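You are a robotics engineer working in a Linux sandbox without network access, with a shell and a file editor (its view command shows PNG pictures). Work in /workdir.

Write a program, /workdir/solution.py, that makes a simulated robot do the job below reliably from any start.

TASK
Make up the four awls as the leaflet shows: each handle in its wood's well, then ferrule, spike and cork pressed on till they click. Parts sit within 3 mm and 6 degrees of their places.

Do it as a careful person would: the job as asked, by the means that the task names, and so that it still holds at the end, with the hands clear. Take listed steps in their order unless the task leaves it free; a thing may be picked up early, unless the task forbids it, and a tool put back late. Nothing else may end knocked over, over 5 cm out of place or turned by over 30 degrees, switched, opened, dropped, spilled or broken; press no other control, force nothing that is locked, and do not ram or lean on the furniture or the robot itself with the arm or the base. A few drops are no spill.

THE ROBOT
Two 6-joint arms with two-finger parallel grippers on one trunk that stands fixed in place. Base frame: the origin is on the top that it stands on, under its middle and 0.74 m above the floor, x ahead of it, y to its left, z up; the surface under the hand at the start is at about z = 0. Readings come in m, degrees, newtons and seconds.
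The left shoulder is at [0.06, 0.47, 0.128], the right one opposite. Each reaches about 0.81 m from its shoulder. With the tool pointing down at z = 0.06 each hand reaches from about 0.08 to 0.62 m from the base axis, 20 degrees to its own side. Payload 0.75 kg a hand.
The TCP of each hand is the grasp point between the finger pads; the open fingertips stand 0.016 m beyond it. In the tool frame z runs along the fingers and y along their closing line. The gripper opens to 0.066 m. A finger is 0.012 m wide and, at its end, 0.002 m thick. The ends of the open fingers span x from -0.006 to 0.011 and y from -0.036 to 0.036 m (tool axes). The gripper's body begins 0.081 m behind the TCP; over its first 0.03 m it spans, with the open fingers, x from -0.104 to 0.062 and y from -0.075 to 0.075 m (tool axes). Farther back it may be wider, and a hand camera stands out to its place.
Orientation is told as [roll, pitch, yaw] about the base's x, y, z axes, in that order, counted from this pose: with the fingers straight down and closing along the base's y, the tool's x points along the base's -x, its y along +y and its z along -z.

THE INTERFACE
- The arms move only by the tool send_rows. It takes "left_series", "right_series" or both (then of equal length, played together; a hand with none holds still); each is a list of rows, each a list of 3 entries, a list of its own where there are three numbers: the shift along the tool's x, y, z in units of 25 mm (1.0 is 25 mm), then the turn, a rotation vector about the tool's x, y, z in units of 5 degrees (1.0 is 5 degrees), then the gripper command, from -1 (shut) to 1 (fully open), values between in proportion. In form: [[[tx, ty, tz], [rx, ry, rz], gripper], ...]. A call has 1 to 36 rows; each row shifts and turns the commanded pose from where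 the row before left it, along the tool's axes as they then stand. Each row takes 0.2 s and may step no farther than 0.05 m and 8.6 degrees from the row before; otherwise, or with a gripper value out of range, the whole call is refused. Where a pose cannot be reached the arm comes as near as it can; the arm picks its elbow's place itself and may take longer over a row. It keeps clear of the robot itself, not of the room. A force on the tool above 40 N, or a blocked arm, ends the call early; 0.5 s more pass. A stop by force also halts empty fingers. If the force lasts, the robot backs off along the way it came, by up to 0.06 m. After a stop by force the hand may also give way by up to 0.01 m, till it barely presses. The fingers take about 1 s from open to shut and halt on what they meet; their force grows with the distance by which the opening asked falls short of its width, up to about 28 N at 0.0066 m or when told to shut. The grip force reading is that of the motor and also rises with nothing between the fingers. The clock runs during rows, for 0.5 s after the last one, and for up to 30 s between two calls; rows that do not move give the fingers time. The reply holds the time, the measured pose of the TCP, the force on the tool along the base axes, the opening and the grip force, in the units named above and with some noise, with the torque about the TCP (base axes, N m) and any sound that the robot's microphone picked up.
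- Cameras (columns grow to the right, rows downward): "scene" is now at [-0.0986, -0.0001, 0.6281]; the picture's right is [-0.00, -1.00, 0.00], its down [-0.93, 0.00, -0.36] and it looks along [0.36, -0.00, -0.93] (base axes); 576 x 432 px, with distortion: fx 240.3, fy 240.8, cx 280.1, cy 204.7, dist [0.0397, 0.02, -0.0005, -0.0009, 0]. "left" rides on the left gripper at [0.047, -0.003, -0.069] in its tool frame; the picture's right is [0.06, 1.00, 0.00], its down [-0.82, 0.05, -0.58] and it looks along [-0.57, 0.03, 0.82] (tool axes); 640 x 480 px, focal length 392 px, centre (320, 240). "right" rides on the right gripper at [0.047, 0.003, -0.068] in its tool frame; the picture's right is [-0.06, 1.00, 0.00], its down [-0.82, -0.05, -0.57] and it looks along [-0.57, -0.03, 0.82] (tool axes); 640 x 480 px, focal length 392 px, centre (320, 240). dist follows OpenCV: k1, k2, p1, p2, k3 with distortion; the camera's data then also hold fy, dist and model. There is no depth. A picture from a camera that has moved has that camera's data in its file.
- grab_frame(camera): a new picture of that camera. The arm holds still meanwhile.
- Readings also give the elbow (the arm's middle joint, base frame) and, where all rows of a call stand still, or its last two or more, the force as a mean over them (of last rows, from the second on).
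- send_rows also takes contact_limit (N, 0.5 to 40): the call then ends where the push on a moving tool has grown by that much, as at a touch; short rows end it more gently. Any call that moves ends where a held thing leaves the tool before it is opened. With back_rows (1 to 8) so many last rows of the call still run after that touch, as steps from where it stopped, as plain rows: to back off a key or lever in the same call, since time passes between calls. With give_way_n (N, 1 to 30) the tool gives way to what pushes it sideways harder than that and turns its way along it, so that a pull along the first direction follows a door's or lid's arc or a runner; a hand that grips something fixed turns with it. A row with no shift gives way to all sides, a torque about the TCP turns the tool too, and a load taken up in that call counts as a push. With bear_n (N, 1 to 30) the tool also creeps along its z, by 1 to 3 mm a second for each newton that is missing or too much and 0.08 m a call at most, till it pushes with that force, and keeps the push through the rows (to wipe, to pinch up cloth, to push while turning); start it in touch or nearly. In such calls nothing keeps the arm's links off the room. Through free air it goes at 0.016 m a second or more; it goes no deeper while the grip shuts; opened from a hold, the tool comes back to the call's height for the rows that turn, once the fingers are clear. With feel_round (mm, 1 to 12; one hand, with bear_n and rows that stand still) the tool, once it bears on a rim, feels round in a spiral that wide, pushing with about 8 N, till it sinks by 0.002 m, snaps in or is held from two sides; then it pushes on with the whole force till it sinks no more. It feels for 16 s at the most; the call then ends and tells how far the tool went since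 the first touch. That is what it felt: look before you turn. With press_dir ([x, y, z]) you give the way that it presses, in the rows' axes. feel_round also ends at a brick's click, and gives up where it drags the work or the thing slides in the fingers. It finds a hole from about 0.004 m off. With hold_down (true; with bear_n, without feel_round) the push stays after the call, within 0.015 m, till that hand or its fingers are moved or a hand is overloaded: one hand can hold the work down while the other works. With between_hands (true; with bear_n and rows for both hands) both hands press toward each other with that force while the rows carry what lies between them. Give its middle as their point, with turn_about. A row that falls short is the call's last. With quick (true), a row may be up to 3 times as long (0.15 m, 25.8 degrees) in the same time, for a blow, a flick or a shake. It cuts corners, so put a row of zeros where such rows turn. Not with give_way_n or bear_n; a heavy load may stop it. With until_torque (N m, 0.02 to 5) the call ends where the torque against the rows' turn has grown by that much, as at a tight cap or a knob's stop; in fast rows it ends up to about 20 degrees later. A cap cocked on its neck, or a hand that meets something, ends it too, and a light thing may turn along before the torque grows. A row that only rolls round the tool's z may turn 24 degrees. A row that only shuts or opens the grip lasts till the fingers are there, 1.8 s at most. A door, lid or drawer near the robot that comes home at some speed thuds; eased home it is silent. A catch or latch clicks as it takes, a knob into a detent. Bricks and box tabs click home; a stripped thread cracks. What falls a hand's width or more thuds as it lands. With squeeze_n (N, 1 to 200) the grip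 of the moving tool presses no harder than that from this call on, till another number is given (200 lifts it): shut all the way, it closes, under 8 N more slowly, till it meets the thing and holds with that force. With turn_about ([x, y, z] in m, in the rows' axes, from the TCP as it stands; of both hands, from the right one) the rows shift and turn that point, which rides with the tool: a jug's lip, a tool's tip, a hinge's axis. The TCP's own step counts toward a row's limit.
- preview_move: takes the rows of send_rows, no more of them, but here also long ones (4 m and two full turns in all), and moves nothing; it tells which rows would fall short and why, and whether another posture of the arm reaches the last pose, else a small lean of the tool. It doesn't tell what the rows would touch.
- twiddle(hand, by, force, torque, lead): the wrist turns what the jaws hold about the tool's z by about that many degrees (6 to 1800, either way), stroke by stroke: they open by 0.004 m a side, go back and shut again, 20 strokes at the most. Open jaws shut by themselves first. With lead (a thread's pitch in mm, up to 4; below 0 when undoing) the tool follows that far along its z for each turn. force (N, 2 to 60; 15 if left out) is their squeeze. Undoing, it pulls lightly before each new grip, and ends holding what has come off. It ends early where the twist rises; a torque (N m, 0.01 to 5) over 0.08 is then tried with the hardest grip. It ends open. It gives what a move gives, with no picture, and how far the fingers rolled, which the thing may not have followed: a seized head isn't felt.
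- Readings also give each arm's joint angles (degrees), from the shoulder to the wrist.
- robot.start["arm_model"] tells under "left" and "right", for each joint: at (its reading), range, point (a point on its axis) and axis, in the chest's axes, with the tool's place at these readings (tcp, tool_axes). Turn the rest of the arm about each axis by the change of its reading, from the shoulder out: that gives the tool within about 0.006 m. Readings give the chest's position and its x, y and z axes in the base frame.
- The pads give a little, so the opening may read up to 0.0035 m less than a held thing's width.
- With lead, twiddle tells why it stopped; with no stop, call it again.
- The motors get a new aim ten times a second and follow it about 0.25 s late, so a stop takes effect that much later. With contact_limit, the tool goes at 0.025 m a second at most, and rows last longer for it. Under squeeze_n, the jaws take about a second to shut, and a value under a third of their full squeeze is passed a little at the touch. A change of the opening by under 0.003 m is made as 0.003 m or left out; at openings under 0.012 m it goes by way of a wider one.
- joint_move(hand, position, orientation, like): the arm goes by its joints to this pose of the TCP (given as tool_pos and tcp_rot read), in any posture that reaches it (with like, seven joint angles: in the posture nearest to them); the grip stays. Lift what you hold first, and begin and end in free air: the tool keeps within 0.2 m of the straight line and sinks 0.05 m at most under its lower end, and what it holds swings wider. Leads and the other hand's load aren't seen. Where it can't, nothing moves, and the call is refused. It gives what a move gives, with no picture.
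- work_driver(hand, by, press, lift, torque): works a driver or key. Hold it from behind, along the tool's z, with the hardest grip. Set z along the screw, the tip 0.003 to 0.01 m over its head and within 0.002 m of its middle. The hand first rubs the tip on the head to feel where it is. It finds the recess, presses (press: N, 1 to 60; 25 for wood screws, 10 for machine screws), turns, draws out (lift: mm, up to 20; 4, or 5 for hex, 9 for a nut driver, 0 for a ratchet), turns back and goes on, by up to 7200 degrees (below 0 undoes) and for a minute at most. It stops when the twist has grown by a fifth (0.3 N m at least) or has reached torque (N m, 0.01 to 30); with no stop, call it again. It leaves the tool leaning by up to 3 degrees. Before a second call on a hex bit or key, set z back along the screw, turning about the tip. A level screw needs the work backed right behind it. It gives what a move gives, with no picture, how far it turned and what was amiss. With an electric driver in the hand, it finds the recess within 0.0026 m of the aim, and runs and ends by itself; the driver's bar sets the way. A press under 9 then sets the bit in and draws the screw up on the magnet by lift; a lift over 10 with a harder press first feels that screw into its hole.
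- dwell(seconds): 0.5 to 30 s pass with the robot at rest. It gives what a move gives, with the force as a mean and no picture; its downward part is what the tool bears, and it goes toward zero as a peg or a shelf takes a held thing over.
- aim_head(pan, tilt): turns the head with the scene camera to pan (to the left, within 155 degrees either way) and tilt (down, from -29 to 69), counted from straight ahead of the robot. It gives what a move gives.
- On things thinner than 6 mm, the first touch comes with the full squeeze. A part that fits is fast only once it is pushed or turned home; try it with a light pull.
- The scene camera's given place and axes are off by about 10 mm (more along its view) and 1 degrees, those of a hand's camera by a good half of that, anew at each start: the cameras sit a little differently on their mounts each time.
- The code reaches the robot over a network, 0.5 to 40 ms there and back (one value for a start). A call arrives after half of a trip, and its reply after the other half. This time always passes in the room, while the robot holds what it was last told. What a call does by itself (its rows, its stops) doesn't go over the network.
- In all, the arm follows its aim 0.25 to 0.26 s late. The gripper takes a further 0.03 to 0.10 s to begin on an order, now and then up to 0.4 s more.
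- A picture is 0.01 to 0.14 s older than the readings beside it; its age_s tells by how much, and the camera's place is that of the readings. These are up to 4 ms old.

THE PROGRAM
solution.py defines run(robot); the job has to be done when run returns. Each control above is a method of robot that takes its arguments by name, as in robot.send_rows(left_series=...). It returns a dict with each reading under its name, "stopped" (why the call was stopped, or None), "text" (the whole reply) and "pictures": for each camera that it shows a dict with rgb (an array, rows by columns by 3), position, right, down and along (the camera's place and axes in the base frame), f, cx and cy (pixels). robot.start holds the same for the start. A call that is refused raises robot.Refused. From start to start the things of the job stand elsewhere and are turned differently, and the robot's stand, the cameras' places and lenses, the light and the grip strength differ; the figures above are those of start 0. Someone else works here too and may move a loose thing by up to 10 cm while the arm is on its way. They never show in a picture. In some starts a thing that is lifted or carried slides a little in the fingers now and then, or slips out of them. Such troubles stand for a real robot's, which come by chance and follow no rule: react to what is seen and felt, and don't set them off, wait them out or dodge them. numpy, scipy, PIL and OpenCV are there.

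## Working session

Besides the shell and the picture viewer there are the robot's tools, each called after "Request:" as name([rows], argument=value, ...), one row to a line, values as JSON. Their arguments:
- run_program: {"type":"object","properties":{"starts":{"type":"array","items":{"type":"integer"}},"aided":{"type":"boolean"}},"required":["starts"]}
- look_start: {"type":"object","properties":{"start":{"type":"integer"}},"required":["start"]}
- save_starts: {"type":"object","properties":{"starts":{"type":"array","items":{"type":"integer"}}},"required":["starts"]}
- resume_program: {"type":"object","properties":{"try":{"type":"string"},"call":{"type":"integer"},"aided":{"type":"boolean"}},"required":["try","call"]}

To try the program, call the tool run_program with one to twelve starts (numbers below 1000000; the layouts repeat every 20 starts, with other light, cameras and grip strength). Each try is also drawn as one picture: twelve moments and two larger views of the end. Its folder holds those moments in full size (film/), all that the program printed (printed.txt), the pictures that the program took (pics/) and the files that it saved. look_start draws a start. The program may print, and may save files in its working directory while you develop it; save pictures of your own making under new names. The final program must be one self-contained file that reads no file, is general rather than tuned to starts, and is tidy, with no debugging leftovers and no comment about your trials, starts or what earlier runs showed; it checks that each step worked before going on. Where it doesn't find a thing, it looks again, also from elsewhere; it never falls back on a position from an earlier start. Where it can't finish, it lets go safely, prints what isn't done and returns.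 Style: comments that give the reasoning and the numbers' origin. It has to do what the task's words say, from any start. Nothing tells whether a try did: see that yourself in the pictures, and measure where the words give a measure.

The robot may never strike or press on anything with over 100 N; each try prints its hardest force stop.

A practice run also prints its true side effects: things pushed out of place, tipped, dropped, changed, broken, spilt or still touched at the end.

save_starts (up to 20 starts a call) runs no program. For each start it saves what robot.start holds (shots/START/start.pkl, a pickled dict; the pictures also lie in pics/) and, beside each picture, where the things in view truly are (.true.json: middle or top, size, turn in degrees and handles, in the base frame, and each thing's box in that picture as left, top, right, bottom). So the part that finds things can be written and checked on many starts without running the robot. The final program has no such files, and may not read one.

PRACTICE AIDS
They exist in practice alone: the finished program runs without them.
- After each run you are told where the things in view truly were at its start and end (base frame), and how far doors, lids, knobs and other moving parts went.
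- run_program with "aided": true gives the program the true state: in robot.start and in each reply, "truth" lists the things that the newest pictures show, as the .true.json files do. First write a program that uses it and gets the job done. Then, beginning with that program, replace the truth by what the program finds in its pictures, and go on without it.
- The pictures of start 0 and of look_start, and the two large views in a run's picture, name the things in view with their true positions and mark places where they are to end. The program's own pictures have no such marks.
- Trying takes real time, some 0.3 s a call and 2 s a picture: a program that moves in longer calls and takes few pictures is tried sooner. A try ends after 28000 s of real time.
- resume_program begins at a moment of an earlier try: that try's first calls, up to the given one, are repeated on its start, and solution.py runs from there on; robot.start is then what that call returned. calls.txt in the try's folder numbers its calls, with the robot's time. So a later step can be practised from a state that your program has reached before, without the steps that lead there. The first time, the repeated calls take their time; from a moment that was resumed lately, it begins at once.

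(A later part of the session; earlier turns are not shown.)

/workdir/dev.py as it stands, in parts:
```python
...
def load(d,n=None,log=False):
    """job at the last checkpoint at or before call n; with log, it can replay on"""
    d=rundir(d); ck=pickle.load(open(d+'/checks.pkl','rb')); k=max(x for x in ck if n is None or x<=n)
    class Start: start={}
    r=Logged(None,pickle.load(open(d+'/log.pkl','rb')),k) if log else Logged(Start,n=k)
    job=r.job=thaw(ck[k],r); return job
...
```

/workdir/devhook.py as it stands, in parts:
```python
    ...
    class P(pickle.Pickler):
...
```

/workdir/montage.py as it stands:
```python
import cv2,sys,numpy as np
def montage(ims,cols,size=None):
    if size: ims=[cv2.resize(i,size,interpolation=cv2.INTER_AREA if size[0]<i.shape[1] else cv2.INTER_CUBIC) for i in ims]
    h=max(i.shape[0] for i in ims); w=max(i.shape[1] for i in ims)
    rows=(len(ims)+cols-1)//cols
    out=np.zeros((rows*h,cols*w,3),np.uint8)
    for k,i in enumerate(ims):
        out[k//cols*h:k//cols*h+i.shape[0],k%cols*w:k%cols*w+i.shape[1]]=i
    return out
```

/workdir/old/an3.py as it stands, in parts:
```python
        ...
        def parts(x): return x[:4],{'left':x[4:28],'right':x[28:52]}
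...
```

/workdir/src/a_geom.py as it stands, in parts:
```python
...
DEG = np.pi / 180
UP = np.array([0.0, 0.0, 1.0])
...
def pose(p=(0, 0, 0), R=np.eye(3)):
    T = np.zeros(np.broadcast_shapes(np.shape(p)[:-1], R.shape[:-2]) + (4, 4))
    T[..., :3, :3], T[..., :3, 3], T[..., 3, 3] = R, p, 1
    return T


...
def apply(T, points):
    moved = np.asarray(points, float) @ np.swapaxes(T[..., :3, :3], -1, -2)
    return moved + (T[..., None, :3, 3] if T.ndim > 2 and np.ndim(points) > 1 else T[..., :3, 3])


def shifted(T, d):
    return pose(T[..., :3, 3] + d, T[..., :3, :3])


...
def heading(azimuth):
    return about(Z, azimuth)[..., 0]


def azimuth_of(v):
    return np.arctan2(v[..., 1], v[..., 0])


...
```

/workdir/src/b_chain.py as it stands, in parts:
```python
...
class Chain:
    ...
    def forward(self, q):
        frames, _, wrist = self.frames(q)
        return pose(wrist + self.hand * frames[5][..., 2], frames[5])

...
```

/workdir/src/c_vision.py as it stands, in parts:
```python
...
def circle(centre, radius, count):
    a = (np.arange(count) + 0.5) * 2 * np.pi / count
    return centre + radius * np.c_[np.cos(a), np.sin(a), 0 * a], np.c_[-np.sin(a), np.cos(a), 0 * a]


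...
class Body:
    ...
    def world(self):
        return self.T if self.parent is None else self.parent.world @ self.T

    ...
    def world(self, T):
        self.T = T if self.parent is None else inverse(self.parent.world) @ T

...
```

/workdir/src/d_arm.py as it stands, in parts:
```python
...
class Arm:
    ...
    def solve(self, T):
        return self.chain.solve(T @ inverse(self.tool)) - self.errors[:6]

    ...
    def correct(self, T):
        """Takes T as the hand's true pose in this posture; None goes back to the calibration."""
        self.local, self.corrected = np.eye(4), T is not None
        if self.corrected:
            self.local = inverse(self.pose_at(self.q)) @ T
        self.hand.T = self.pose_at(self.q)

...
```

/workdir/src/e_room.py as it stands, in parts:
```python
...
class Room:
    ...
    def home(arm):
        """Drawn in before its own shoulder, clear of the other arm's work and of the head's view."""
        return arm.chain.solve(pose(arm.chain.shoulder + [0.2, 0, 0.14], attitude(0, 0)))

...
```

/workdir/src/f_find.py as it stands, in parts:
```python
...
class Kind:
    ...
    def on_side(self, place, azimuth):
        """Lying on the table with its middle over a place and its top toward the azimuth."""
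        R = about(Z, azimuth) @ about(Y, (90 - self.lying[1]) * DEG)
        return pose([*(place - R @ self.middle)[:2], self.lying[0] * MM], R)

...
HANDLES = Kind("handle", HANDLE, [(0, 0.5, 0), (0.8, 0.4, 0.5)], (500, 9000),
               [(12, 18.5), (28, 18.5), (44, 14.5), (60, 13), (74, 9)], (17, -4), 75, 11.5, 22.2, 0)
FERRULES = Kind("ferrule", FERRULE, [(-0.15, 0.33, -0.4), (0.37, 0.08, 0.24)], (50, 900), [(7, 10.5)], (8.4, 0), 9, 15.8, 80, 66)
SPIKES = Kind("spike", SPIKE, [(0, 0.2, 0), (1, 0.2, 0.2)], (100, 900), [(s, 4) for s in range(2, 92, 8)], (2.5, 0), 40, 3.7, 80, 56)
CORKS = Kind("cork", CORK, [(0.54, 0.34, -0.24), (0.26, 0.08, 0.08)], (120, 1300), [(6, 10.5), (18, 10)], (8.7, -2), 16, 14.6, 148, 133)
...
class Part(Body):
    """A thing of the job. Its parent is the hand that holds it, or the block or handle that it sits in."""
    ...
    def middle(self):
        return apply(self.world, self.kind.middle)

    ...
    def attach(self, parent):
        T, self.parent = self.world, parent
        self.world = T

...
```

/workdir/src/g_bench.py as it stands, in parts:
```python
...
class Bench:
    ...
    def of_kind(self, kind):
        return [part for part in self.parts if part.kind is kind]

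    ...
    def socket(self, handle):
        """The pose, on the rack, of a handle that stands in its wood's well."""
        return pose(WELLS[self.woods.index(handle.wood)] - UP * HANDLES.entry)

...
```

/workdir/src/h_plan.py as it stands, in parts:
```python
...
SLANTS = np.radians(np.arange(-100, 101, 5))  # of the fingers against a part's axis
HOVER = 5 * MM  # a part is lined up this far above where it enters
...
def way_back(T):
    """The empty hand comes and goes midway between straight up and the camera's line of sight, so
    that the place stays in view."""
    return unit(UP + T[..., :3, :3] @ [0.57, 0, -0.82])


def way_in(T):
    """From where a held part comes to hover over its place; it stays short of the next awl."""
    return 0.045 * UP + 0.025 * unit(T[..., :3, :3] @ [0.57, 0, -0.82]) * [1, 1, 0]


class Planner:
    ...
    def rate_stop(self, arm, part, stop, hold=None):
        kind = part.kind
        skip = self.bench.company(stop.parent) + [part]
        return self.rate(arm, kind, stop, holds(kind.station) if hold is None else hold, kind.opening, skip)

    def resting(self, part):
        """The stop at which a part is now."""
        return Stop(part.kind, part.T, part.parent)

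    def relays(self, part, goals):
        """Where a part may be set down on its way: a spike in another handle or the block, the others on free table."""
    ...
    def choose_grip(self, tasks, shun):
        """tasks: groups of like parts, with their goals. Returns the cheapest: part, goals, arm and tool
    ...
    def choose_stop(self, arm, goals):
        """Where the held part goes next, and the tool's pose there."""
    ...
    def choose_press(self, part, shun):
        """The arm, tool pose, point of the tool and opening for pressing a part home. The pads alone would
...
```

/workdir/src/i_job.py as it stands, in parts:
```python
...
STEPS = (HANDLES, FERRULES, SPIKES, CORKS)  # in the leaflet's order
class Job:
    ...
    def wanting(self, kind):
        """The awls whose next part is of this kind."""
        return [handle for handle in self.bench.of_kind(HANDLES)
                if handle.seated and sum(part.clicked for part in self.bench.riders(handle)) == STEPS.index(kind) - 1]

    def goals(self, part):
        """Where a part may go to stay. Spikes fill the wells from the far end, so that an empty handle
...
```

View /workdir/v/m.png

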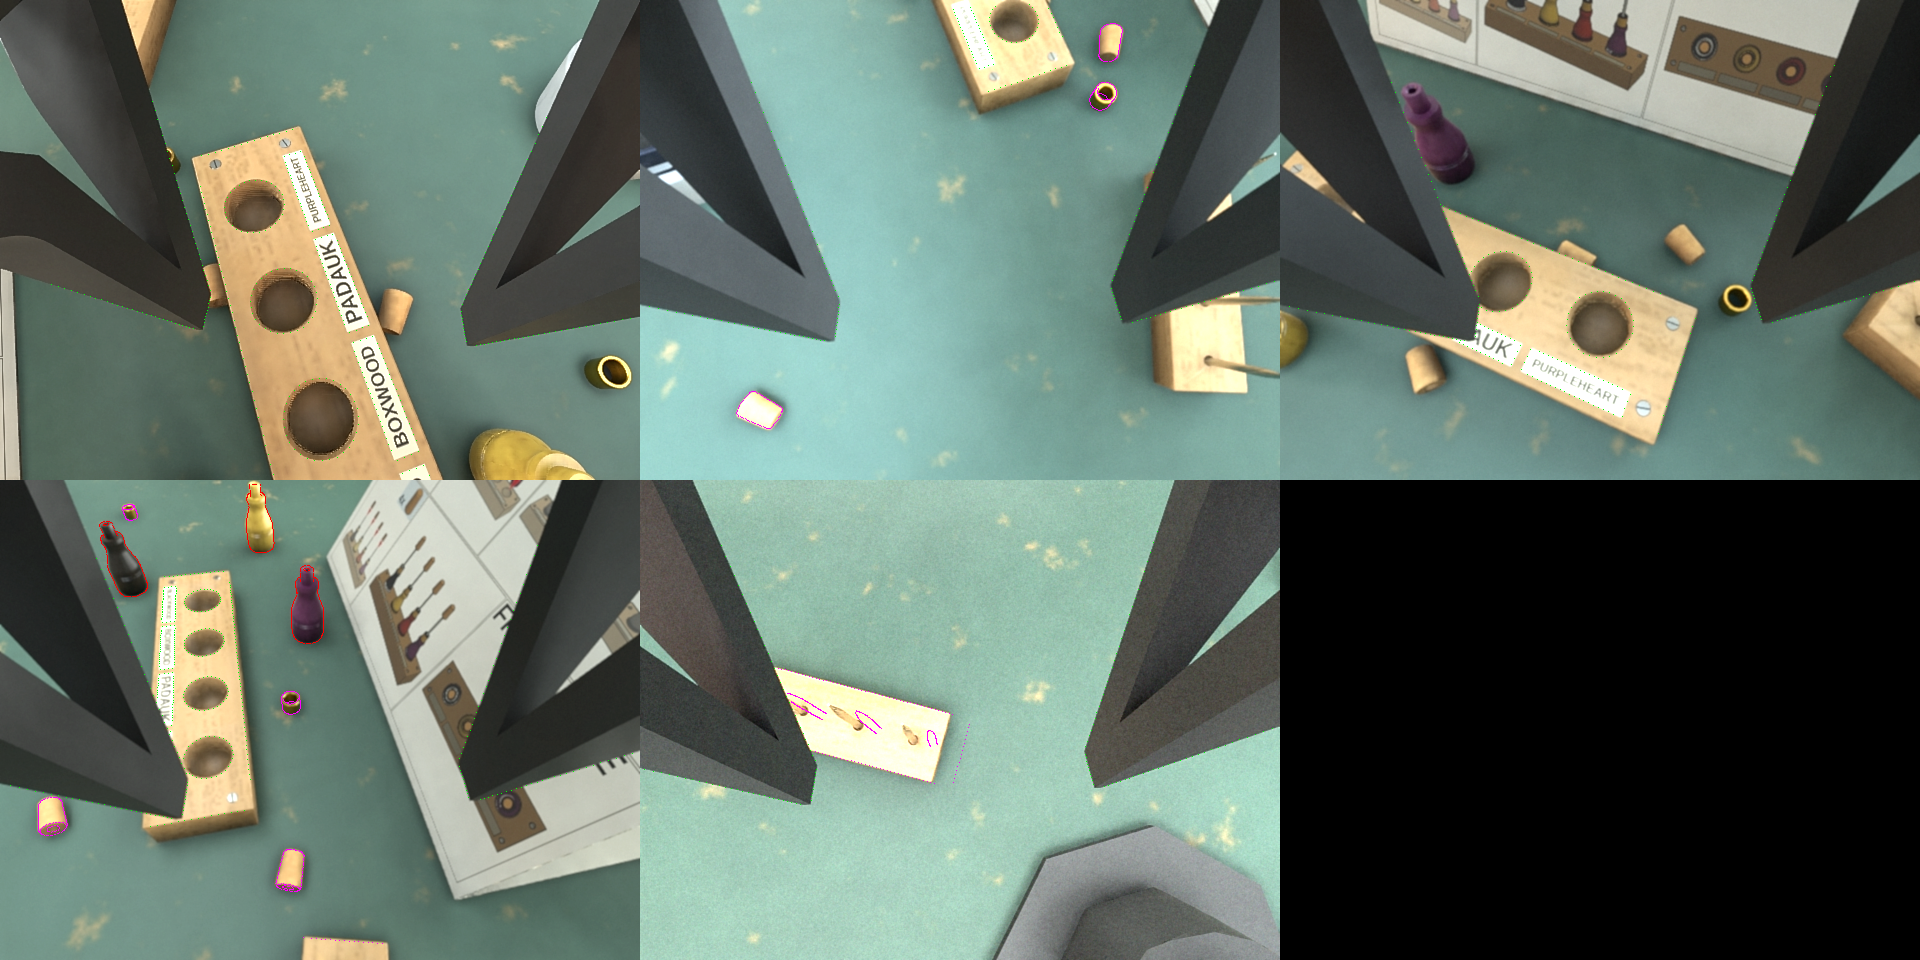

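```bash
cd /workdir && cat > t_plan.py <<'E'
from dev import *
import resource
QUIET=[True]
_note=note
LOG=[]
def note(*a): LOG.append(a)
import dev; dev.note=note
def layout(s):
    job=load('%s_start%d'%('027' if s<10 else '028',s)); b=job.bench
    if s==16:
        t=[t for r in pickle.load(open('runs/028_start16/log.pkl','rb')).values() for t in r[2].get('truth') or [] if t['centre'][:2]==[0.307,0.028]][0]
        b.parts.append(Part(CORKS,CORKS.on_side(np.array([0.3055,0.030,0.008]),(t['yaw'])*DEG)))
    if s==11: b.parts.remove(b.of_kind(CORKS)[-1])
    if s==14: b.block.T=shifted(b.block.T,[0.009,0.015,0])
    for a in b.arms: a.q=b.room.home(a); a.correct(None); a.opening=0.03
    return job
def sim(job,routes=True):
    b=job.bench; P=job.planner; out=[]
    for k in STEPS:
        out.append('|')
        for it in range(14):
            todo=[p for p in b.of_kind(k) if not p.seated]
            if not todo: break
            t=time.time()
            groups=[[p] for p in todo] if k is HANDLES else [todo]
            try: part,g,arm,T=P.choose_grip([(ps,job.goals(ps[0])) for ps in groups],lambda *a:0)
            except Setback as e: out.append('FAIL %s %s'%(k.name,[(p.middle[:2]*1e3).round().astype(int).tolist() for p in todo])); 
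            else:
                c=float(LOG[-1][4]); r=''
                def route(T):
                    try: b.room.route(arm,arm.solve(T)); return ''
                    except Setback: return 'R!'
                    finally: arm.q=arm.solve(T); arm.correct(None)
                arm.opening=k.opening
                if routes: r+=route(shifted(T,0.09*way_back(T)))
                arm.q=arm.solve(T); arm.correct(None); depth=P.resting(part).depth; part.attach(arm.hand); arm.held=part; arm.opening=k.width
                arm.q=arm.solve(shifted(T,(depth+HOVER)*UP+way_in(T))); arm.correct(None)
                try: stop,T2=P.choose_stop(arm,job.goals(part))
                except Setback: out.append('NOSTOP'); b.parts.remove(part); arm.held=None; continue
                if routes: r+=route(shifted(T2,(stop.depth+HOVER)*UP+way_in(T2)))
                part.parent=stop.parent; part.T=stop.T; part.seated=stop.final; arm.held=None; arm.opening=k.opening
                arm.q=arm.solve(shifted(T2,0.06*way_back(T2))); arm.correct(None)
                out.append('%s%.1f%s%s'%(arm.side[0],c,'' if stop.final else '>',r))
                if stop.final and k is not HANDLES:
                    try: P.choose_press(part,lambda *a:0); pc=min(x[2] for x in LOG[-2:]); out[-1]+='/%.1f'%pc if pc>1 else ''
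                    except Setback: out[-1]+='/NOPRESS'
                    part.clicked=True
                if routes and route(arm.chain.forward(b.room.home(arm))): out[-1]+='H!'
                arm.q=b.room.home(arm); arm.correct(None)
                continue
            for p,h in zip(todo,job.wanting(k) if k is not HANDLES else todo):
                if k is HANDLES: p.parent,p.T=b.rack,b.socket(p)
                else: p.parent,p.T,p.clicked=h,pose(UP*k.home),True
                p.seated=True
    return ' '.join(out)
if __name__=='__main__':
    for s in map(int,sys.argv[1:]):
        t=time.time(); job=layout(s); print(s,(job.bench.rack.T[:2,3]*1e3).round(),sim(job),'t%.0f'%(time.time()-t),flush=True)
E
(OMP_NUM_THREADS=1 python t_plan.py 0 1 2 3 4 5 6 7 8 9 > v/p1.txt 2>&1 &  OMP_NUM_THREADS=1 python t_plan.py 10 11 12 13 14 15 16 17 18 19 > v/p2.txt 2>&1; wait); cat v/p1.txt v/p2.txt
```

```text
0 [318.00  41.00] | l0.0 l0.3 l0.6 l0.7 | r0.0 l0.0 l0.1 l0.5 | r2.5 r0.8 r0.2 r0.1 | r3.1 r3.3 l8.1> l3.0 r8.5> r0.8 t28
1 [367.00  93.00] | l0.0 l0.0 l0.0 l0.1 | l0.0 l0.0 l0.0 l0.7 | r4.0> l0.2 r2.5 r1.2 r0.6 | r3.1 r4.8 r6.7 r8.4> l2.9 t33
2 [216.00 -10.00] | l0.3 l0.5 r2.5 l3.7 | l0.2 l0.5 r0.5 FAIL ferrule [[88, -71]] | r1.5 r0.8 r0.6 r0.3 | r11.6> r4.0 FAIL cork [[318, 9], [237, -190], [217, -410]] t24
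3 [270.00  88.00] | l0.0 l0.1 l0.1 r0.2 | l0.0 l0.6 l1.9 r1.9 | l2.3 r2.0 r0.7 r0.3 | r6.8 r9.0> r3.9 FAIL cork [[372, -69], [131, 90]] t24
4 [264.00  90.00] | l0.0 l0.2 l0.4 l3.7 | l0.0 l0.2 r1.4 l2.9 | l2.6 r1.7 r0.5 r0.1 | r6.8> r3.0 r11.8> r3.9 FAIL cork [[350, -43], [379, 120]] t28
5 [377.00 -12.00] | l0.0 l0.5 r0.5 l1.5 | l0.0 l0.1 l0.5 l6.8> r0.5 | r1.8 r0.5 r0.2 r0.0 | r3.6 r6.6> r2.9 FAIL cork [[491, -87], [115, -151]] t24
6 [264.00  -9.00] | l0.0 r0.2 l1.3 l2.2 | l0.0 l0.2 l0.6 l0.9 | r1.5 r0.4 r0.1 r0.8 | FAIL cork [[137, -135], [170, -90], [345, -173], [305, 34]] t14
7 [264.00 142.00] | l0.0 l0.0 l0.0 l0.7 | l1.4 l1.6 l2.4 l4.4 | l0.8 l1.4 r1.4 r0.4 | r4.0 r6.9 r9.7> l5.5 FAIL cork [[327, 2]] t29
8 [319.00  90.00] | l0.0 l0.0 l0.0 l0.2 | l0.5 l0.8 l1.6 l1.6 | l3.5 r2.0 r0.7 r0.1 | r3.6 r9.0> r3.1 FAIL cork [[439, 49], [435, 194]] t20
9 [365.00  87.00] | l0.0 l0.0 l0.0 l0.1 | l0.0 l0.4 l0.4 l0.8 | r4.1> l0.3 r2.4 r0.8 r0.3 | r6.7> r3.1 r6.7> r3.0 r8.8> l4.0 FAIL cork [[489, -13]] t38
10 [318.00  97.00] | l0.0 l0.0 l0.1 l0.8 | l0.0 r0.0 l0.6 l0.6 | l2.9 r2.5 r0.9 r0.1 | r6.6> r3.0 l7.8> l3.0 r7.8> r3.8 FAIL cork [[259, -34]] t40
11 [371.00  85.00] | l0.0 l0.0 l0.0 l0.2 | l0.0 l0.1 l0.3 l2.7 | r4.1> l0.4 r2.4 r0.9 r0.3 | r3.0 l5.3 l7.2> l3.1 FAIL cork [[418, -100]] t31
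12 [313.00 140.00] | l0.0 l0.0 l0.0 l1.2 | l0.0 l0.1 l0.1 l0.4 | l1.2 l2.4 r1.6 r0.5 | r3.1 r3.8 r7.7> l4.1 r8.8> l5.1 t31
13 [264.00 -10.00] | l0.1 l0.2 l0.7 l0.9 | r0.7 l0.8 l0.9 r1.8 | r1.3 r0.4 r0.2 r0.0 | FAIL cork [[341, -88], [138, -338], [136, -40], [149, 9]] t17
14 [369.00 -13.00] | l0.0 r0.2 l0.5 l1.4 | l0.7 l1.6 l2.0 r2.8 | r1.7 r0.5 r0.1 r0.0 | r3.7 FAIL cork [[137, -124], [468, -136], [491, -198]] t16
15 [327.00  40.00] | l0.0 l0.2 l0.3 l0.7 | l0.0 l0.0 l0.1 r0.2 | r2.5 r0.9 r0.3 r0.0 | r3.3 r7.7> r3.9 FAIL cork [[101, -107], [94, -266]] t21
16 [266.00  91.00] | l0.0 l0.0 l0.1 l0.1 | l0.0 r0.5 l0.8 l1.0 | l3.8 r2.0 r0.7 r0.3 | r7.4 FAIL cork [[205, 83], [-5, -210], [306, 30]] t18
17 [369.00 -11.00] | l0.2 l0.4 l0.5 l1.4 | l0.1 r0.3 r0.5 l5.3 | r1.8 r0.5 r0.2 r0.0 | r4.1 r7.4> r3.3 r8.0> r3.6 FAIL cork [[124, -322]] t29
18 [369.00  -9.00] | l0.0 l0.0 l0.3 l1.2 | l0.0 l0.0 r0.2 l0.3 | r1.8 r0.6 r0.2 r0.0 | r3.2 l4.4 l7.5> l3.1 r9.6> r3.9 t27
19 [262.00  89.00] | l0.0 l0.0 l1.1 l1.2 | r0.2 r0.6 l2.7 l5.0 | l0.5 l1.0 r0.6 r0.1 | r3.5 r6.3 FAIL cork [[345, 148], [31, -293]] t23
```

```bash
cd /workdir && cat > t_p2.py <<'E'
from t_plan import *
def to_corks(s):
    job=layout(s); b=job.bench
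    for p in b.of_kind(HANDLES): p.parent,p.T,p.seated=b.rack,b.socket(p),True
    for k in (FERRULES,SPIKES):
        for p,h in zip(b.of_kind(k),b.of_kind(HANDLES)): p.parent,p.T,p.clicked,p.seated=h,pose(UP*k.home),True,True
    return job
def show(c): return ''.join('.' if x==np.inf else '%d'%min(9,x) for x in c)
if __name__=='__main__':
  for s in map(int,sys.argv[1:]):
    job=to_corks(s); b=job.bench; P=job.planner; part=b.of_kind(CORKS)[0]
    print(s,'rack',b.rack.T[:3,3],'slants -100..100; | at 0')
    def line(name,stop,part):
        print('%-28s'%name,'   '.join((lambda t:t[:20]+'|'+t[20:])(show(P.rate_stop(a,part,stop)[0])) for a in b.arms))
    goals=job.goals(part)
    for g in goals: line('goal %s'%(g.world[:2,3]*1e3).round(),g,part)
    for p in b.of_kind(CORKS): line('cork %s %d'%((p.middle[:2]*1e3).round().astype(int),azimuth_of(p.T[:3,2])/DEG),P.resting(p),p)
    for r in P.relays(part,goals):
        if s in (6,): 
            c=np.array([P.rate_stop(a,part,r)[0] for a in b.arms])
            if r.T[2,2]>.9 or (c[:,np.abs(SLANTS)<55*DEG]<9).any(): line('relay %s %d'%((r.T[:2,3]*1e3).round().astype(int),azimuth_of(r.T[:3,2])/DEG if r.T[2,2]<.9 else 999),r,part)
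E
python t_p2.py 6 5
```

```text
6 rack [ 0.26 -0.01  0.03] slants -100..100; | at 0
goal [264.00  23.00]         ........332111000002|00000001112234.......   .........42111000...|.10000011123.........
goal [264.00  87.00]         ........322111000000|00000001112233.......   .........432211.....|....10011123.........
goal [264.00 -41.00]         .........42111001...|..0000011123.........   ........322111000000|00000001112234.......
goal [ 264.00 -105.00]       ..........4321......|.....1011123.........   ........322111000000|00000001112233.......
cork [ 137 -135] -107        ....................|.....................   ....................|.....................
cork [170 -90] -62           ....................|.....................   ....................|.....................
cork [ 345 -173] -72         ....................|.....................   ....................|.....................
cork [305  34] 74            ....................|.....................   ....................|.....................
relay [150   0] 999          ...............3....|..2..3...............   ....................|......4..............
relay [150  75] 999          ...........31111113.|.11111111112.........   ....................|.....................
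relay [150  63] 90           .....12.....6.......|..............33.....   ....................|.....................
relay [100 -50] 999          ....................|.....................   ..............3.....|.....4221333.........
relay [ 94 -40] -59          ....................|.....................   .........23.........|.....................
relay [150 150] 999          ...........300000001|100000000012.........   ....................|.....................
relay [140 144] 29           ..100000013.3.......|...........2100001...   ....................|.....................
relay [144 140] 59           ..10000000013.......|...........0000001...   ....................|.....................
relay [ 125 -150] 999        ....................|.....................   ..............0001..|..10000012...........
relay [ 115 -144] -30        ....................|.....................   ...10000113.........|.............1001....
relay [275 250] 999          ...........300000000|000000000012.........   ....................|.....................
relay [265 244] 29           0000000000013.......|...........0000000000   ....................|.....................
relay [269 240] 59           0000000000013.......|...........0000000000   ....................|.....................
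relay [275 238] 90           0000000000013.......|...........0000000000   ....................|.....................
relay [ 300 -250] 999        ....................|.....................   ...........300000000|000000000012.........
relay [ 300 -238] -90        ....................|.....................   0000000000013.......|...........0000000000
relay [ 294 -240] -59        ....................|.....................   0000000000013.......|...........0000000000
5 rack [ 0.38 -0.01  0.03] slants -100..100; | at 0
goal [376.00  20.00]         ........322111001...|..000001112233.......   ........43221113....|....0001112356.......
goal [ 377.00 -108.00]       ........43324.......|.......21123.........   ........322111000000|00000001112233.......
goal [376.00  84.00]         ........32211100000.|00000001112233.......   ........43222.......|......1111235........
goal [377.00 -44.00]         ........4322112.....|.....001112356.......   ........3221110001..|.0000001112234.......
cork [491 -87] -30           ....................|.....................   ....................|.....................
cork [ 268 -257] 73          ....................|.....................   00000112............|...............100000
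cork [ 115 -151] -108        ....................|.....................   ....................|.....................
cork [ 320 -200] 137         ....................|.....................   0000110112..........|...........1000000000
```

```bash
cd /workdir && ls runs | tr '\n' ' '; grep -l "preview" runs/*/solution.py | tr '\n' ' '; python - <<'E'
import pickle
st=pickle.load(open('/workdir/shots/0/start.pkl','rb'))
for k,v in st['arm_model']['left'].items(): print(k,v)
E
```

```text
002_start1 003_start0 004_start0 005_start0 006_start0 007_start1 007_start10 007_start7 008_start0 008_start5 009_start0 010_start0 011_start0 012_start0 013_start0 014_start0 015_start0 016_start0 017_start14 018_start14 019_start14 020_start2 021_start1 021_start10 021_start14 021_start16 021_start19 021_start7 021_start9 022_start10 022_start14 023_start1 023_start2 023_start3 023_start4 023_start6 023_start7 023_start8 023_start9 024_start6 025_start1 025_start3 025_start8 026_start14 026_start17 026_start5 027_start0 027_start1 027_start2 027_start3 027_start4 027_start5 027_start6 027_start7 027_start8 027_start9 028_start10 028_start11 028_start12 028_start13 028_start14 028_start15 028_start16 028_start17 028_start18 028_start19 runs/004_start0/solution.py runs/005_start0/solution.py runs/006_start0/solution.py at [52.57, 20.69, 0.0, 63.16, -0.02, 96.99, 52.46]
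range [[-175.0, 175.0], [-104.0, 70.0], [0.0, 0.0], [2.0, 178.0], [-175.0, 175.0], [-105.0, 126.0], [-175.0, 175.0]]
point [[0.06, 0.47, -0.048], [0.06, 0.47, 0.0], [0.06, 0.47, 0.0], [0.1583, 0.3416, 0.2596], [0.2791, 0.1837, 0.2811], [0.3396, 0.1047, 0.2918], [0.3387, 0.106, 0.187]]
axis [[0.0, 0.0, -1.0], [0.7941, 0.6078, 0.0], [0.0, 0.0, 0.0], [0.7941, 0.6078, 0.0], [-0.6043, 0.7895, -0.1071], [0.7941, 0.6078, 0.0003], [0.0087, -0.0119, 0.9999]]
slides [False, False, False, False, False, False, False]
tcp [0.3379, 0.1071, 0.092]
tool_axes [[-1.0, 0.0011, 0.0079], [0.0012, 0.9999, 0.0119], [-0.0079, 0.0119, -0.9999]]
```

```bash
cd /workdir && for r in 004 005 006; do echo "=== $r"; awk '/^def run/{c=1} c' runs/${r}_start0/solution.py | head -60 | cut -c1-220; head -c 3500 runs/${r}_start0/printed.txt | cut -c1-260; done
```

```text
=== 004
def run(robot):
    L, R = Arm(robot, 'left'), Arm(robot, 'right')
    K=Kin(robot.start['arm_model']['left'])
    def pic(A,tag):
        r=robot.grab_frame(camera=A.side); LOG.append(dict(tag=tag,side=A.side,pic=r['pictures'][A.side],p=A.p,R=A.R,rep={k:v for k,v in A.rep.items() if k!='pictures'},cp=A.cp,cR=A.cR))
    def js(tag):
        q=np.radians(np.array(L.rep['left_joint angles'])[[0,1,3,4,5,6]])
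        qm=K.ik(L.p,L.R,q); qc=K.ik(L.cp,L.cR,q)
        print(tag,'qc',np.round(np.degrees(qc),1),'qc-qm',np.round(np.degrees(qc-qm),2),'qm-q',np.round(np.degrees(qm-q),1))
        return qc
    R.move([0.25,-0.3,0.25])
    L.move([0.27,0.12,0.14],rpy(0,0,0)); qc=js('arr'); pic(L,'j')
    print(robot.preview_move(left_series=[[[0,0,0],[0,0,0],1]]))
    print(robot.preview_move(left_series=[[[-15,0,0],[0,0,0],1]])['text'])
    for j in range(6):
        for d in [3,-3]:
            qc[j]+=np.radians(d); p,Rm,_=K.fk(qc); L.move(p,Rm,n=3,hold=1); js(f'j{j} {d}'); pic(L,'j')
    for g in [0.5,0,-0.5,-0.8,-1,1]:
        L.g=g; L.move(L.cp,hold=5); L.show(); pic(L,'g')
    for (x,y,z,p,yaw) in [(0.25,0.12,0.2,15,0),(0.25,0.05,0.2,15,-30),(0.3,0.06,0.12,0,-60),(0.3,0.06,0.14,0,-90),(0.3,0.1,0.08,0,-90),(0.29,0.1,0.08,0,0),(0.29,0.05,0.08,10,0),(0.29,0.0,0.08,0,-30),(0.29,-0.03,0.08,0,-6
        L.move([x,y,z],rpy(0,p,yaw)); js('v'); pic(L,'v')
    L.move([0.25,0.2,0.2],rpy(0,0,0))
    # look at handles
    for (x,y,z,p,yaw) in [(0.33,0.286,0.11,0,0),(0.32,0.286,0.11,-20,-20),(0.153,0.104,0.11,0,-60),(0.1,0.2,0.11,0,-60)]:
        L.move([x,y,z],rpy(0,p,yaw)); js('v'); pic(L,'h')
    L.move([0.25,0.2,0.2],rpy(0,0,0))
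    L.g=-1
    L.move([0.21,0.1,0.12]);L.move([0.21,0.1,0.04]); js('pre')
    L.move([0.21,0.1,-0.0],contact_limit=5); L.show(); print(L.rep['text']); js('touch'); pic(L,'t')
    L.move(L.cp,hold=2); L.show(); js('still')
    L.move(L.cp+[0,0,0.05],hold=2); L.show(); js('up')
    pickle.dump(LOG,open('log.pkl','wb'))
arr qc [59.  11.2 92.5  0.  76.3 59. ] qc-qm [ 0.18 -1.09  0.59  0.2  -0.78  0.04] qm-q [ 0.  -0.  -0.1  0.   0.   0. ]
{'stopped': None, 'text': 'every row is in reach', 'every row is in reach': '', 'truth': [{'name': 'blackwood handle', 'centre': [0.153, 0.104, 0.04], 'size': [0.034, 0.034, 0.08], 'yaw': 146.0, 'tilt': 0, 'foot_top_z': [0.0, 0.08]}, {'name': 'boxwood handle',
left hand would fall short: row 1 (row 1: the arm is stretched; short by 0.142 m and 0.0 degrees; no clear posture reaches the last pose from here)
j0 3 qc [62.  11.2 92.5  0.  76.3 59. ] qc-qm [ 0.11 -0.72 -0.02  0.35 -0.22 -0.27] qm-q [ 0.  0. -0. -0. -0.  0.]
j0 -3 qc [59.  11.2 92.5  0.  76.3 59. ] qc-qm [-0.22 -0.68 -0.04  0.35 -0.25 -0.1 ] qm-q [ 0.  -0.   0.  -0.   0.1 -0. ]
j1 3 qc [59.  14.2 92.5  0.  76.3 59. ] qc-qm [-0.22  1.   -0.14  0.13  0.36 -0.25] qm-q [ 0.  -0.1  0.1  0.  -0.   0. ]
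j1 -3 qc [59.  11.2 92.5  0.  76.3 59. ] qc-qm [-0.04 -1.11 -0.08 -0.    0.02 -0.03] qm-q [-0.   0.   0.1  0.   0.   0. ]
j2 3 qc [59.  11.2 95.5  0.  76.3 59. ] qc-qm [-0.09 -0.87  0.29  0.23  0.1  -0.11] qm-q [ 0. -0. -0.  0.  0. -0.]
j2 -3 qc [59.  11.2 92.5  0.  76.3 59. ] qc-qm [-0.12 -0.83 -0.62  0.16  0.02 -0.05] qm-q [ 0.   0.  -0.  -0.  -0.1  0. ]
j3 3 qc [59.  11.2 92.5  3.  76.3 59. ] qc-qm [-0.11 -0.81 -0.39  0.21  0.07 -0.13] qm-q [ 0.   0.  -0.   0.   0.1 -0. 
=== 005
def run(robot):
    L, R = Arm(robot, 'left'), Arm(robot, 'right')
    R.move([0.25,-0.4,0.25]); L.move([0.28,0.2,0.2],rpy(0,0,0))
    def prev(A,poses):
        p0,R0_=A.cp,A.cR; rows=[]
        for p,Rm in poses:
            p=np.array(p); rows.append([list(R0_.T@(p-p0)/0.025),list(Rot.from_matrix(R0_.T@Rm).as_rotvec(degrees=True)/5),1]); p0,R0_=p,Rm
        return robot.preview_move(**{A.side+'_series':rows})['text']
    t0=time.time(); seen=set()
    import re
    for yaw in [0,-60,-120,60]:
        print('yaw',yaw,time.time()-t0)
        for x in np.arange(0.2,-0.01,-0.04):
            line=''
            for y in np.arange(0.36,-0.13,-0.04):
                t=prev(L,[([0.28,y,0.2],rpy(0,0,yaw)),([0.28,y,0.08],rpy(0,0,yaw)),([x,y,0.08],rpy(0,0,yaw))])
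                line+=' .' if 'every row' in t else ' B' if 'body' in t else ' S' if 'stretch' in t else ' ?'
                k=re.sub(r'[\d.]+','',t)
                if k not in seen: seen.add(k); print('   ',t)
            print('%.2f'%x,line)
yaw 0 8.106231689453125e-06
    every row is in reach
    left hand would fall short: row 1 (row 1: the arm is stretched; short by 0.019 m and 0.0 degrees; another posture of the arm reaches the last pose)
    left hand would fall short: row 1, 2 (row 1: the arm is stretched; short by 0.059 m and 0.0 degrees; another posture of the arm reaches the last pose)
    left hand would fall short: row 1, 2, 3 (row 1: the arm is stretched; short by 0.098 m and 0.0 degrees; no clear posture reaches the last pose from here; it does with the tool turned by [-30.0, 0.0, 0.0] degrees about the base axes)
0.20  . . . . . . . . . . S S S
    left hand would fall short: row 3 (row 3: the arm would meet the robot's body; short by 0.005 m and 0.0 degrees; no clear posture reaches the last pose from here; it does with the tool turned by [30.0, 0.0, 0.0] degrees about the base axes)
    left hand would fall short: row 3 (row 3: the arm would meet the robot's body; short by 0.011 m and 0.0 degrees; no clear posture reaches the last pose from here; it does with the tool turned by [-15.0, 0.0, 0.0] degrees about the base axes)
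    left hand would fall short: row 1, 3 (row 1: the arm is stretched; short by 0.019 m and 0.0 degrees; no clear posture reaches the last pose from here; it does with the tool turned by [-11.0, 11.0, 0.0] degrees about the base axes)
    left hand would fall short: row 1, 2, 3 (row 1: the arm is stretched; short by 0.098 m and 0.0 degrees; no clear posture reaches the last pose from here; it does with the tool turned by [-21.0, 21.0, -1.0] degrees about the base axes)
0.16  B . . . . . . . . B S S S
    left hand would fall short: row 3 (row 3: the arm would meet the robot's body; short by 0.045 m and 0.0 degrees; no clear posture reaches the last pose from here)
    left hand would fall short: row 1, 3 (row 1: the arm is stretched; short by 0.019 m and 0.0 degrees; no clear posture reaches the last pose from here; it does with the tool turned by [-21.0, 21.0, -1.0] degrees about the base axes)
0.12  B . . . B B B B B B S S S
    left hand would fall short: row 3 (row 3: the arm would meet the robot's body; short by 0.055 m and 0.0 degrees; no clear posture reaches the last pose from here; it does with the tool turned by [-21.0, 21.0, -1.0] degrees about the base axes)
    left hand would fall short: row 3 (row 3: the arm would meet the robot's body; short by 0.091 m and 0.0 degrees; no clear posture reaches the last pose from here; it does with the tool turned by [0.0, 30.0, -1.0] degrees about the base axes)
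    left hand would fall short: row 1, 3 (row 1: the arm is stretched; short by 0.019 m and 0.0 degrees; no clear posture reaches the last pose from here; it does with the tool turned by [0.0, 30.0, -1.0] degrees about the base axes)
    left hand would fall short: row 1, 2, 3 (row 1: the arm is stretched; short by 0.059 m and 0.0 degrees; no clear posture reaches the last pose from here)
0.08  B B B B B B B B B B S S S
    left hand would fall short: row 1, 3 (row 1: the arm is stretched; short by 0.019 m and 0.0 degrees; no clear posture reaches the last pose from here)
0.04  B B B B B B B B B B S S S
-0.00  B B B B B B B B B B S S S
yaw -60 13.240388631820679
0.20  . . . . . . . . . . S S S
0.16  . . . . . . . . . B S S S
0.12  . . . . . B B B B B S S S
0.08  B B B B B B B B B B S S S
0.04  B B B B B B B B B B S S S
-0.00  B B B B B B B B B B S S S
yaw -120 26.059795379638672
0.20  . . . . . . . . . . S S S
0.16  B . . . . . . 
=== 006
def run(robot):
    L, R = Arm(robot, 'left'), Arm(robot, 'right')
    R.move([0.25,-0.4,0.25]); L.move([0.28,0.2,0.2],rpy(0,0,0))
    def prev(A,poses):
        p0,R0_=A.cp,A.cR; rows=[]
        for p,Rm in poses:
            p=np.array(p); rows.append([list(R0_.T@(p-p0)/0.025),list(Rot.from_matrix(R0_.T@Rm).as_rotvec(degrees=True)/5),1]); p0,R0_=p,Rm
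        return robot.preview_move(**{A.side+'_series':rows})['text']
    def lean(az,t,yaw):  # tool points toward azimuth az, leaning t
        return Rot.from_rotvec(np.radians(t)*np.array([np.sin(np.radians(az)),-np.cos(np.radians(az)),0])).as_matrix()@rpy(0,0,yaw)
    ys=[0.36,0.32,0.28,0.24,0.2,0.16,0.12,0.08,0.04,0.0]
    print('            ',ys)
    for z,az,t,yaw in [(0.02,0,0,-60),(0.08,0,0,-60),(0.2,0,0,-60),(0.3,0,0,-60),(0.02,0,0,0),(0.02,0,0,-90),(0.02,0,0,-180),(0.02,180,15,-60),(0.02,180,30,-60),(0.02,180,30,-180),(0.02,180,45,-180),(0.02,-90,30,-90),(0.
        line=''
        for y in ys:
            Rm=lean(az,t,yaw)
            x0=0.28 if az or not t else 0.42
            xs=np.arange(x0,x0-0.33,-0.01)
            tt=prev(L,[([x0,y,0.2],rpy(0,0,yaw/2)),([x0,y,z],Rm)]+[([x,y,z],Rm) for x in xs])
            m=re.search(r'\(row (\d+): ([^;]*)',tt)
            rows=[int(a) for a in re.findall(r'\d+',tt.split('(')[0])]
            if not m: line+='   ok '
            else:
                k=int(m.group(1)); line+=' %4d%s'%(round(xs[max(0,k-3)]*100) if k>2 else 99,'B' if 'body' in m.group(2) else 'S' if 'stretch' in m.group(2) else '?')
                if 'body' not in m.group(2) and 'stretch' not in m.group(2): print(tt[-200:])
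        print(z,az,t,yaw,'\t',line)
             [0.36, 0.32, 0.28, 0.24, 0.2, 0.16, 0.12, 0.08, 0.04, 0.0]
0.02 0 0 -60 	    13B    9B   10B   11B   12B   13B   14B   14B   15B   16B
0.08 0 0 -60 	    10B    9B   10B   11B   12B   13B   14B   14B   15B   16B
0.2 0 0 -60 	     8B    9B   10B   11B   12B   13B   14B   15B   16B   17B
9, 20, 21, 22, 23, 24, 25, 26, 27, 28, 29, 30, 31, 32, 33, 34, 35 (row 2: joint 5 at its end (1 is at the shoulder); short by 0.005 m and 1.0 degrees; no clear posture reaches the last pose from here)
0.3 0 0 -60 	     8B    9B   10B   11B   12B   13B   14B   15B   99?   99S
0.02 0 0 0 	    18B   14B   10B   11B   12B   12B   13B   14B   15B   16B
0.02 0 0 -90 	    19B    9B   10B   11B   12B   13B   14B   14B   15B   16B
0.02 0 0 -180 	    18B   14B   10B   11B   12B   13B   13B   14B   15B   16B
0.02 180 15 -60 	    11B    4B    5B    6B    7B    7B    8B    9B   10B   11B
0.02 180 30 -60 	    10B    1B    0B    1B    2B    3B    3B    4B    8B    8B
0.02 180 30 -180 	    15B   11B    0B    1B    2B    3B    4B    5B    5B    6B
0.02 180 45 -180 	    15B   10B   -4B   -3B   -2B   -2B   -1B    4B    5B    5B
0.02 -90 30 -90 	    23B   16B   11B    8B    9B   10B   11B   12B   13B   14B
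, 20, 21, 22, 23, 24, 25, 26, 27, 28, 29, 30, 31, 32, 33, 34, 35 (row 19: joint 6 at its end (1 is at the shoulder); short by 0.011 m and 0.0 degrees; no clear posture reaches the last pose from here)
: row 21, 22, 23, 24, 25, 26, 27, 28, 29, 30, 31, 32, 33, 34, 35 (row 21: joint 6 at its end (1 is at the shoulder); short by 0.011 m and 1.0 degrees; no clear posture reaches the last pose from here)
hort: row 22, 23, 24, 25, 26, 27, 28, 29, 30, 31, 32, 33, 34, 35 (row 22: joint 6 at its end (1 is at the shoulder); short by 0.011 m and 1.0 degrees; no clear posture reaches the last pose from here)
0.02 -90 60 -90 	    24B   23B   18B   17B   12?   10?    9?   10B   11B   12B
0.02 -135 30 -135 	    19B   17B    8B    2B    3B    4B    5B    6B    7B    8B
0.15 0 60 0 	    25B   26B   27B   28B   29B   30B   31B   32B   99S   99S
0.15 0 90 0 	    28B   29B   30B   31B   32B   32B   33B   34B   99S   99S
, 21, 22, 23, 24, 25, 26, 27, 28, 29, 30, 31, 32, 33, 34, 35 (row 6: the arm can't take that pose from this posture; short by 0.008 m and 0.0 degrees; no clear posture reaches the last pose from here)
, 21, 22, 23, 24, 25, 26, 27, 28, 29, 30, 31, 32, 33, 34, 35 (row 2: the arm can't take that pose from this posture; short by 0.003 m and 4.0 degrees; no clear posture reaches the last pose from here)
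0.15 -45 60 -45 	    18B   18B   25?   99?   21B   22B   23B   24B   25B   26B
```

```bash
cd /workdir && python - <<'E'
from t_p2 import *
# picture of all layouts with the awls built, and for each cork the axis
ims=[]
for s in range(20):
    job=layout(s); b=job.bench; im=np.full((330,480,3),255,'u1')
    def px(p): return (int(240-p[1]*480),int(300-p[0]*480))
    for body,col in ((b.rack,(0,160,220)),(b.leaflet,(180,180,180)),(b.block,(0,120,160))):
        pts=np.array([px(p) for p in apply(body.world,body.shape.pieces[0])]); cv2.fillConvexPoly(im,cv2.convexHull(pts),col)
    for a in b.arms:
        cv2.circle(im,px(a.chain.shoulder),40,(90,90,90),-1); cv2.line(im,px(a.chain.shoulder),px(a.chain.shoulder+.6*heading(-a.outward*76*DEG)),(200,200,200),1)
    cv2.circle(im,px([0,0]),18,(90,90,90),-1)
    for p in b.parts:
        if p.kind is HANDLES: cv2.circle(im,px(p.middle),8,(0,0,160),-1)
        if p.kind is FERRULES: cv2.circle(im,px(p.middle),4,(0,150,0),-1)
        if p.kind is CORKS: cv2.line(im,px(p.middle-0.012*p.T[:3,2]),px(p.middle+0.012*p.T[:3,2]),(255,0,0),5)
    cv2.putText(im,str(s),(5,20),0,0.7,(0,0,0),2); ims.append(im)
cv2.imwrite('v/m.png',montage(ims,4))
E
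```

```text
(no output)
```

View /workdir/v/m.png

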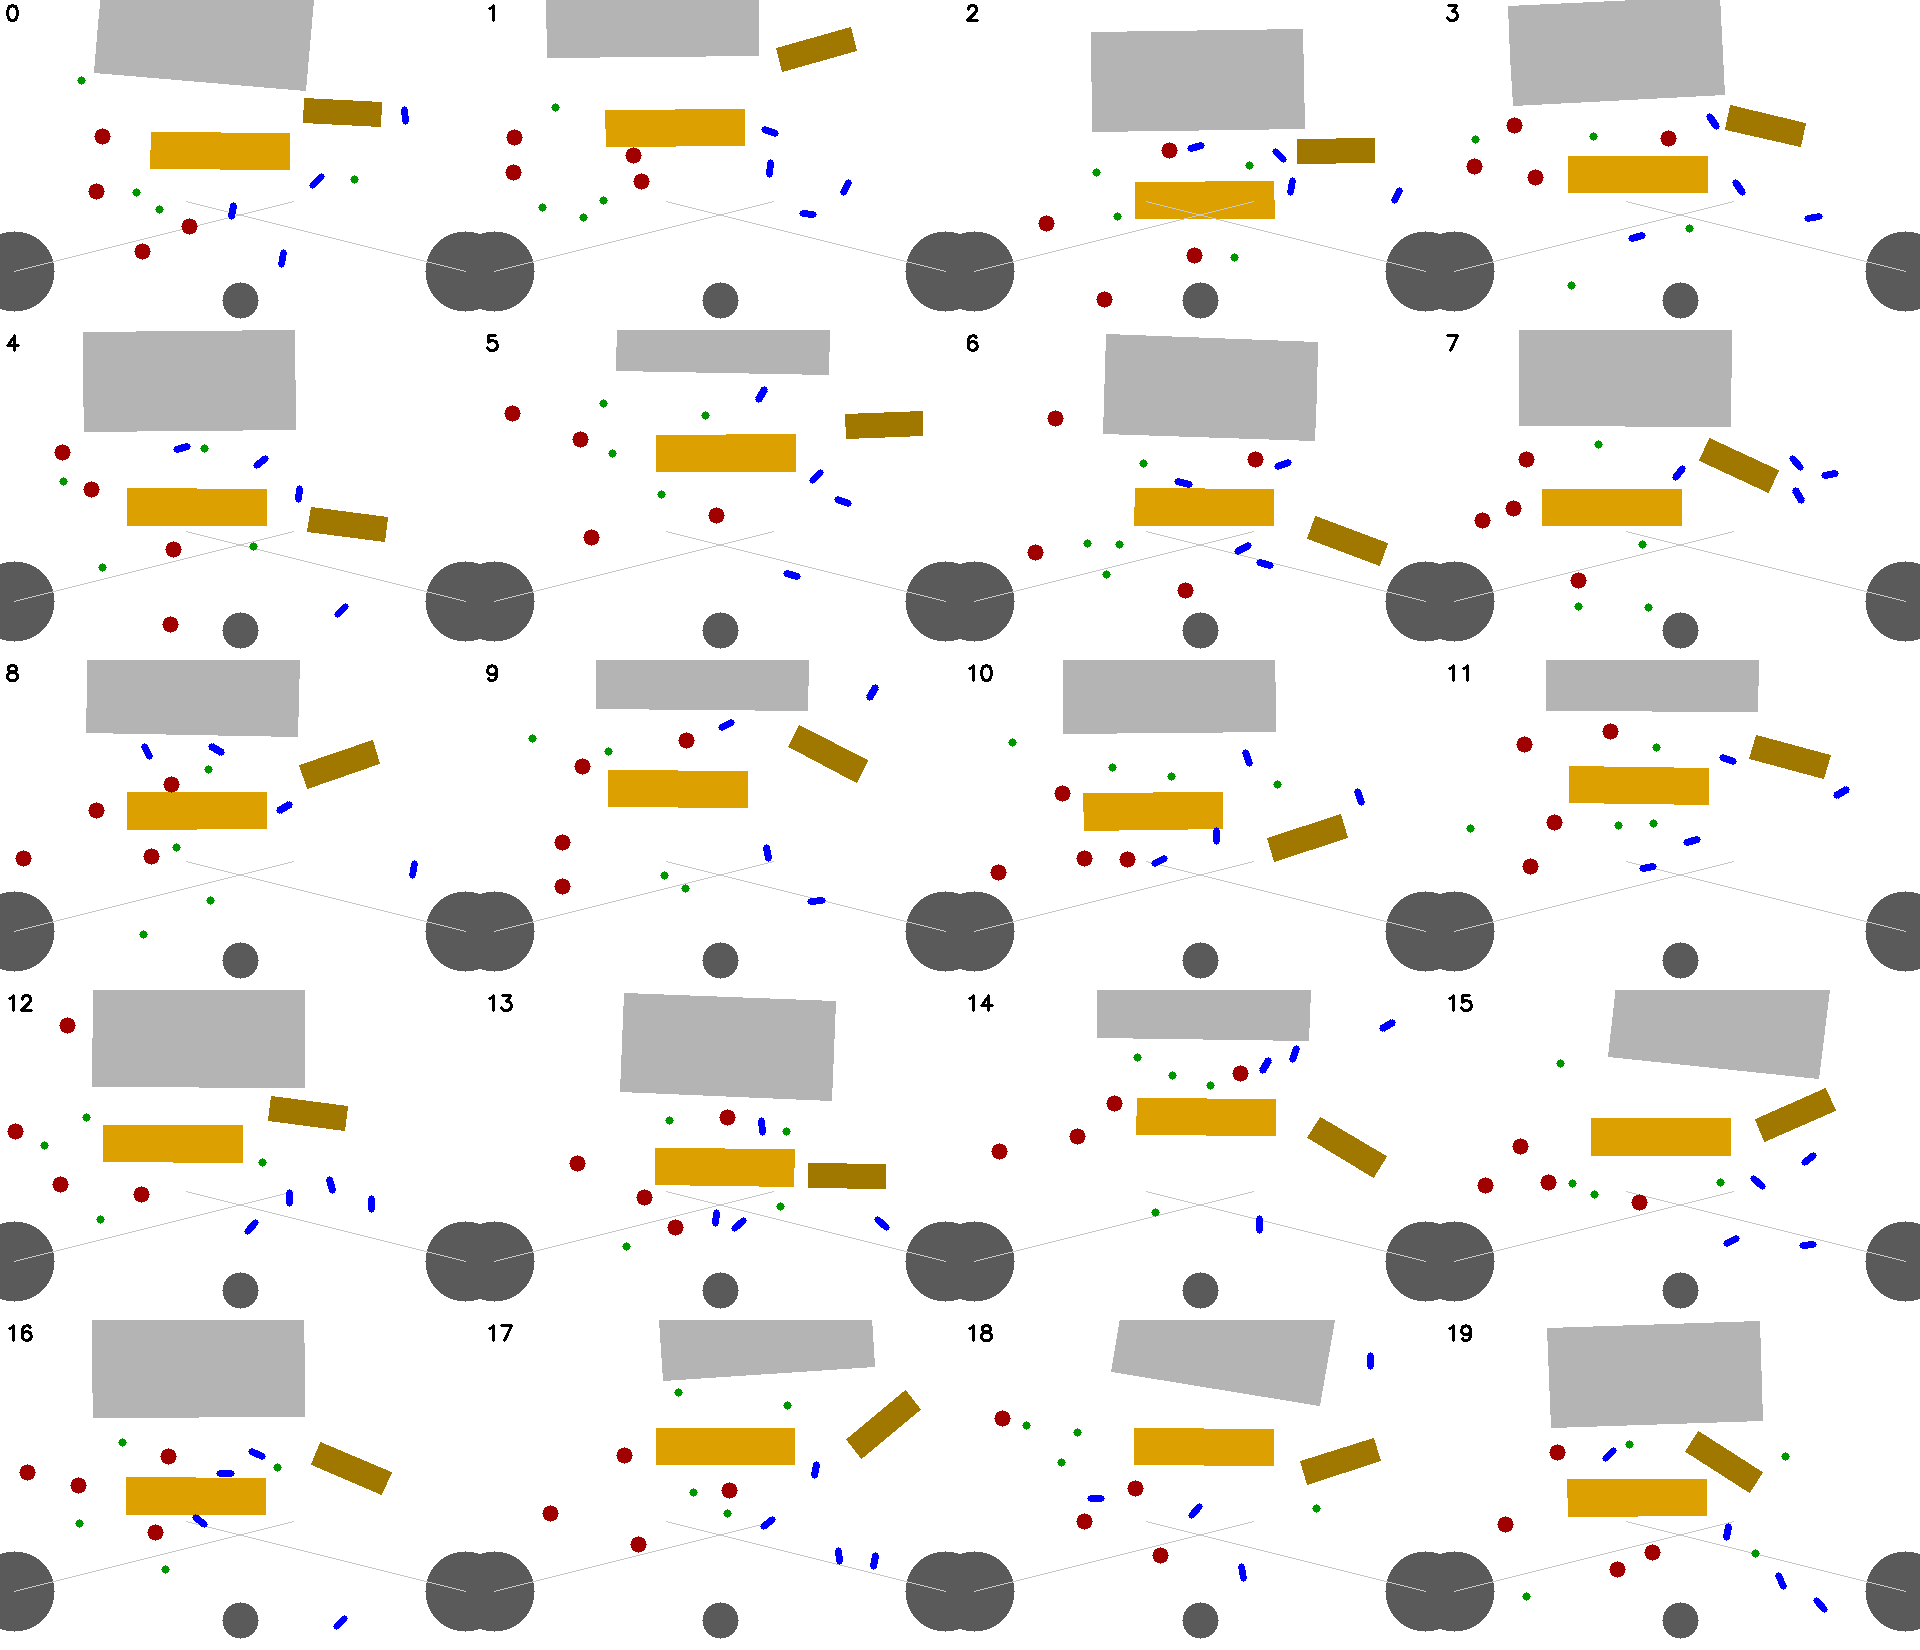

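```bash
cd /workdir && ls runs/025_start8/film; python - <<'E'
import cv2,glob
from montage import *
fs=sorted(glob.glob('runs/025_start8/film/*.png')); print([cv2.imread(f).shape for f in fs[:2]+fs[-2:]])
a=cv2.imread('start0/pics/000_scene.png')[0:130,150:450]; a=cv2.resize(a,None,fx=4,fy=4,interpolation=cv2.INTER_CUBIC); a=cv2.convertScaleAbs(a,alpha=1.6)
cv2.imwrite('v/a.png',a)
cv2.imwrite('v/m.png',montage([cv2.imread(f) for f in fs[2:8]],3))
E
```

```text
00_0s.png
01_49s.png
02_107s.png
03_198s.png
04_314s.png
05_496s.png
06_723s.png
07_892s.png
08_1106s.png
09_1439s.png
10_1782s.png
11_2162s.png
[(400, 640, 3), (400, 640, 3), (400, 640, 3), (400, 640, 3)]
```

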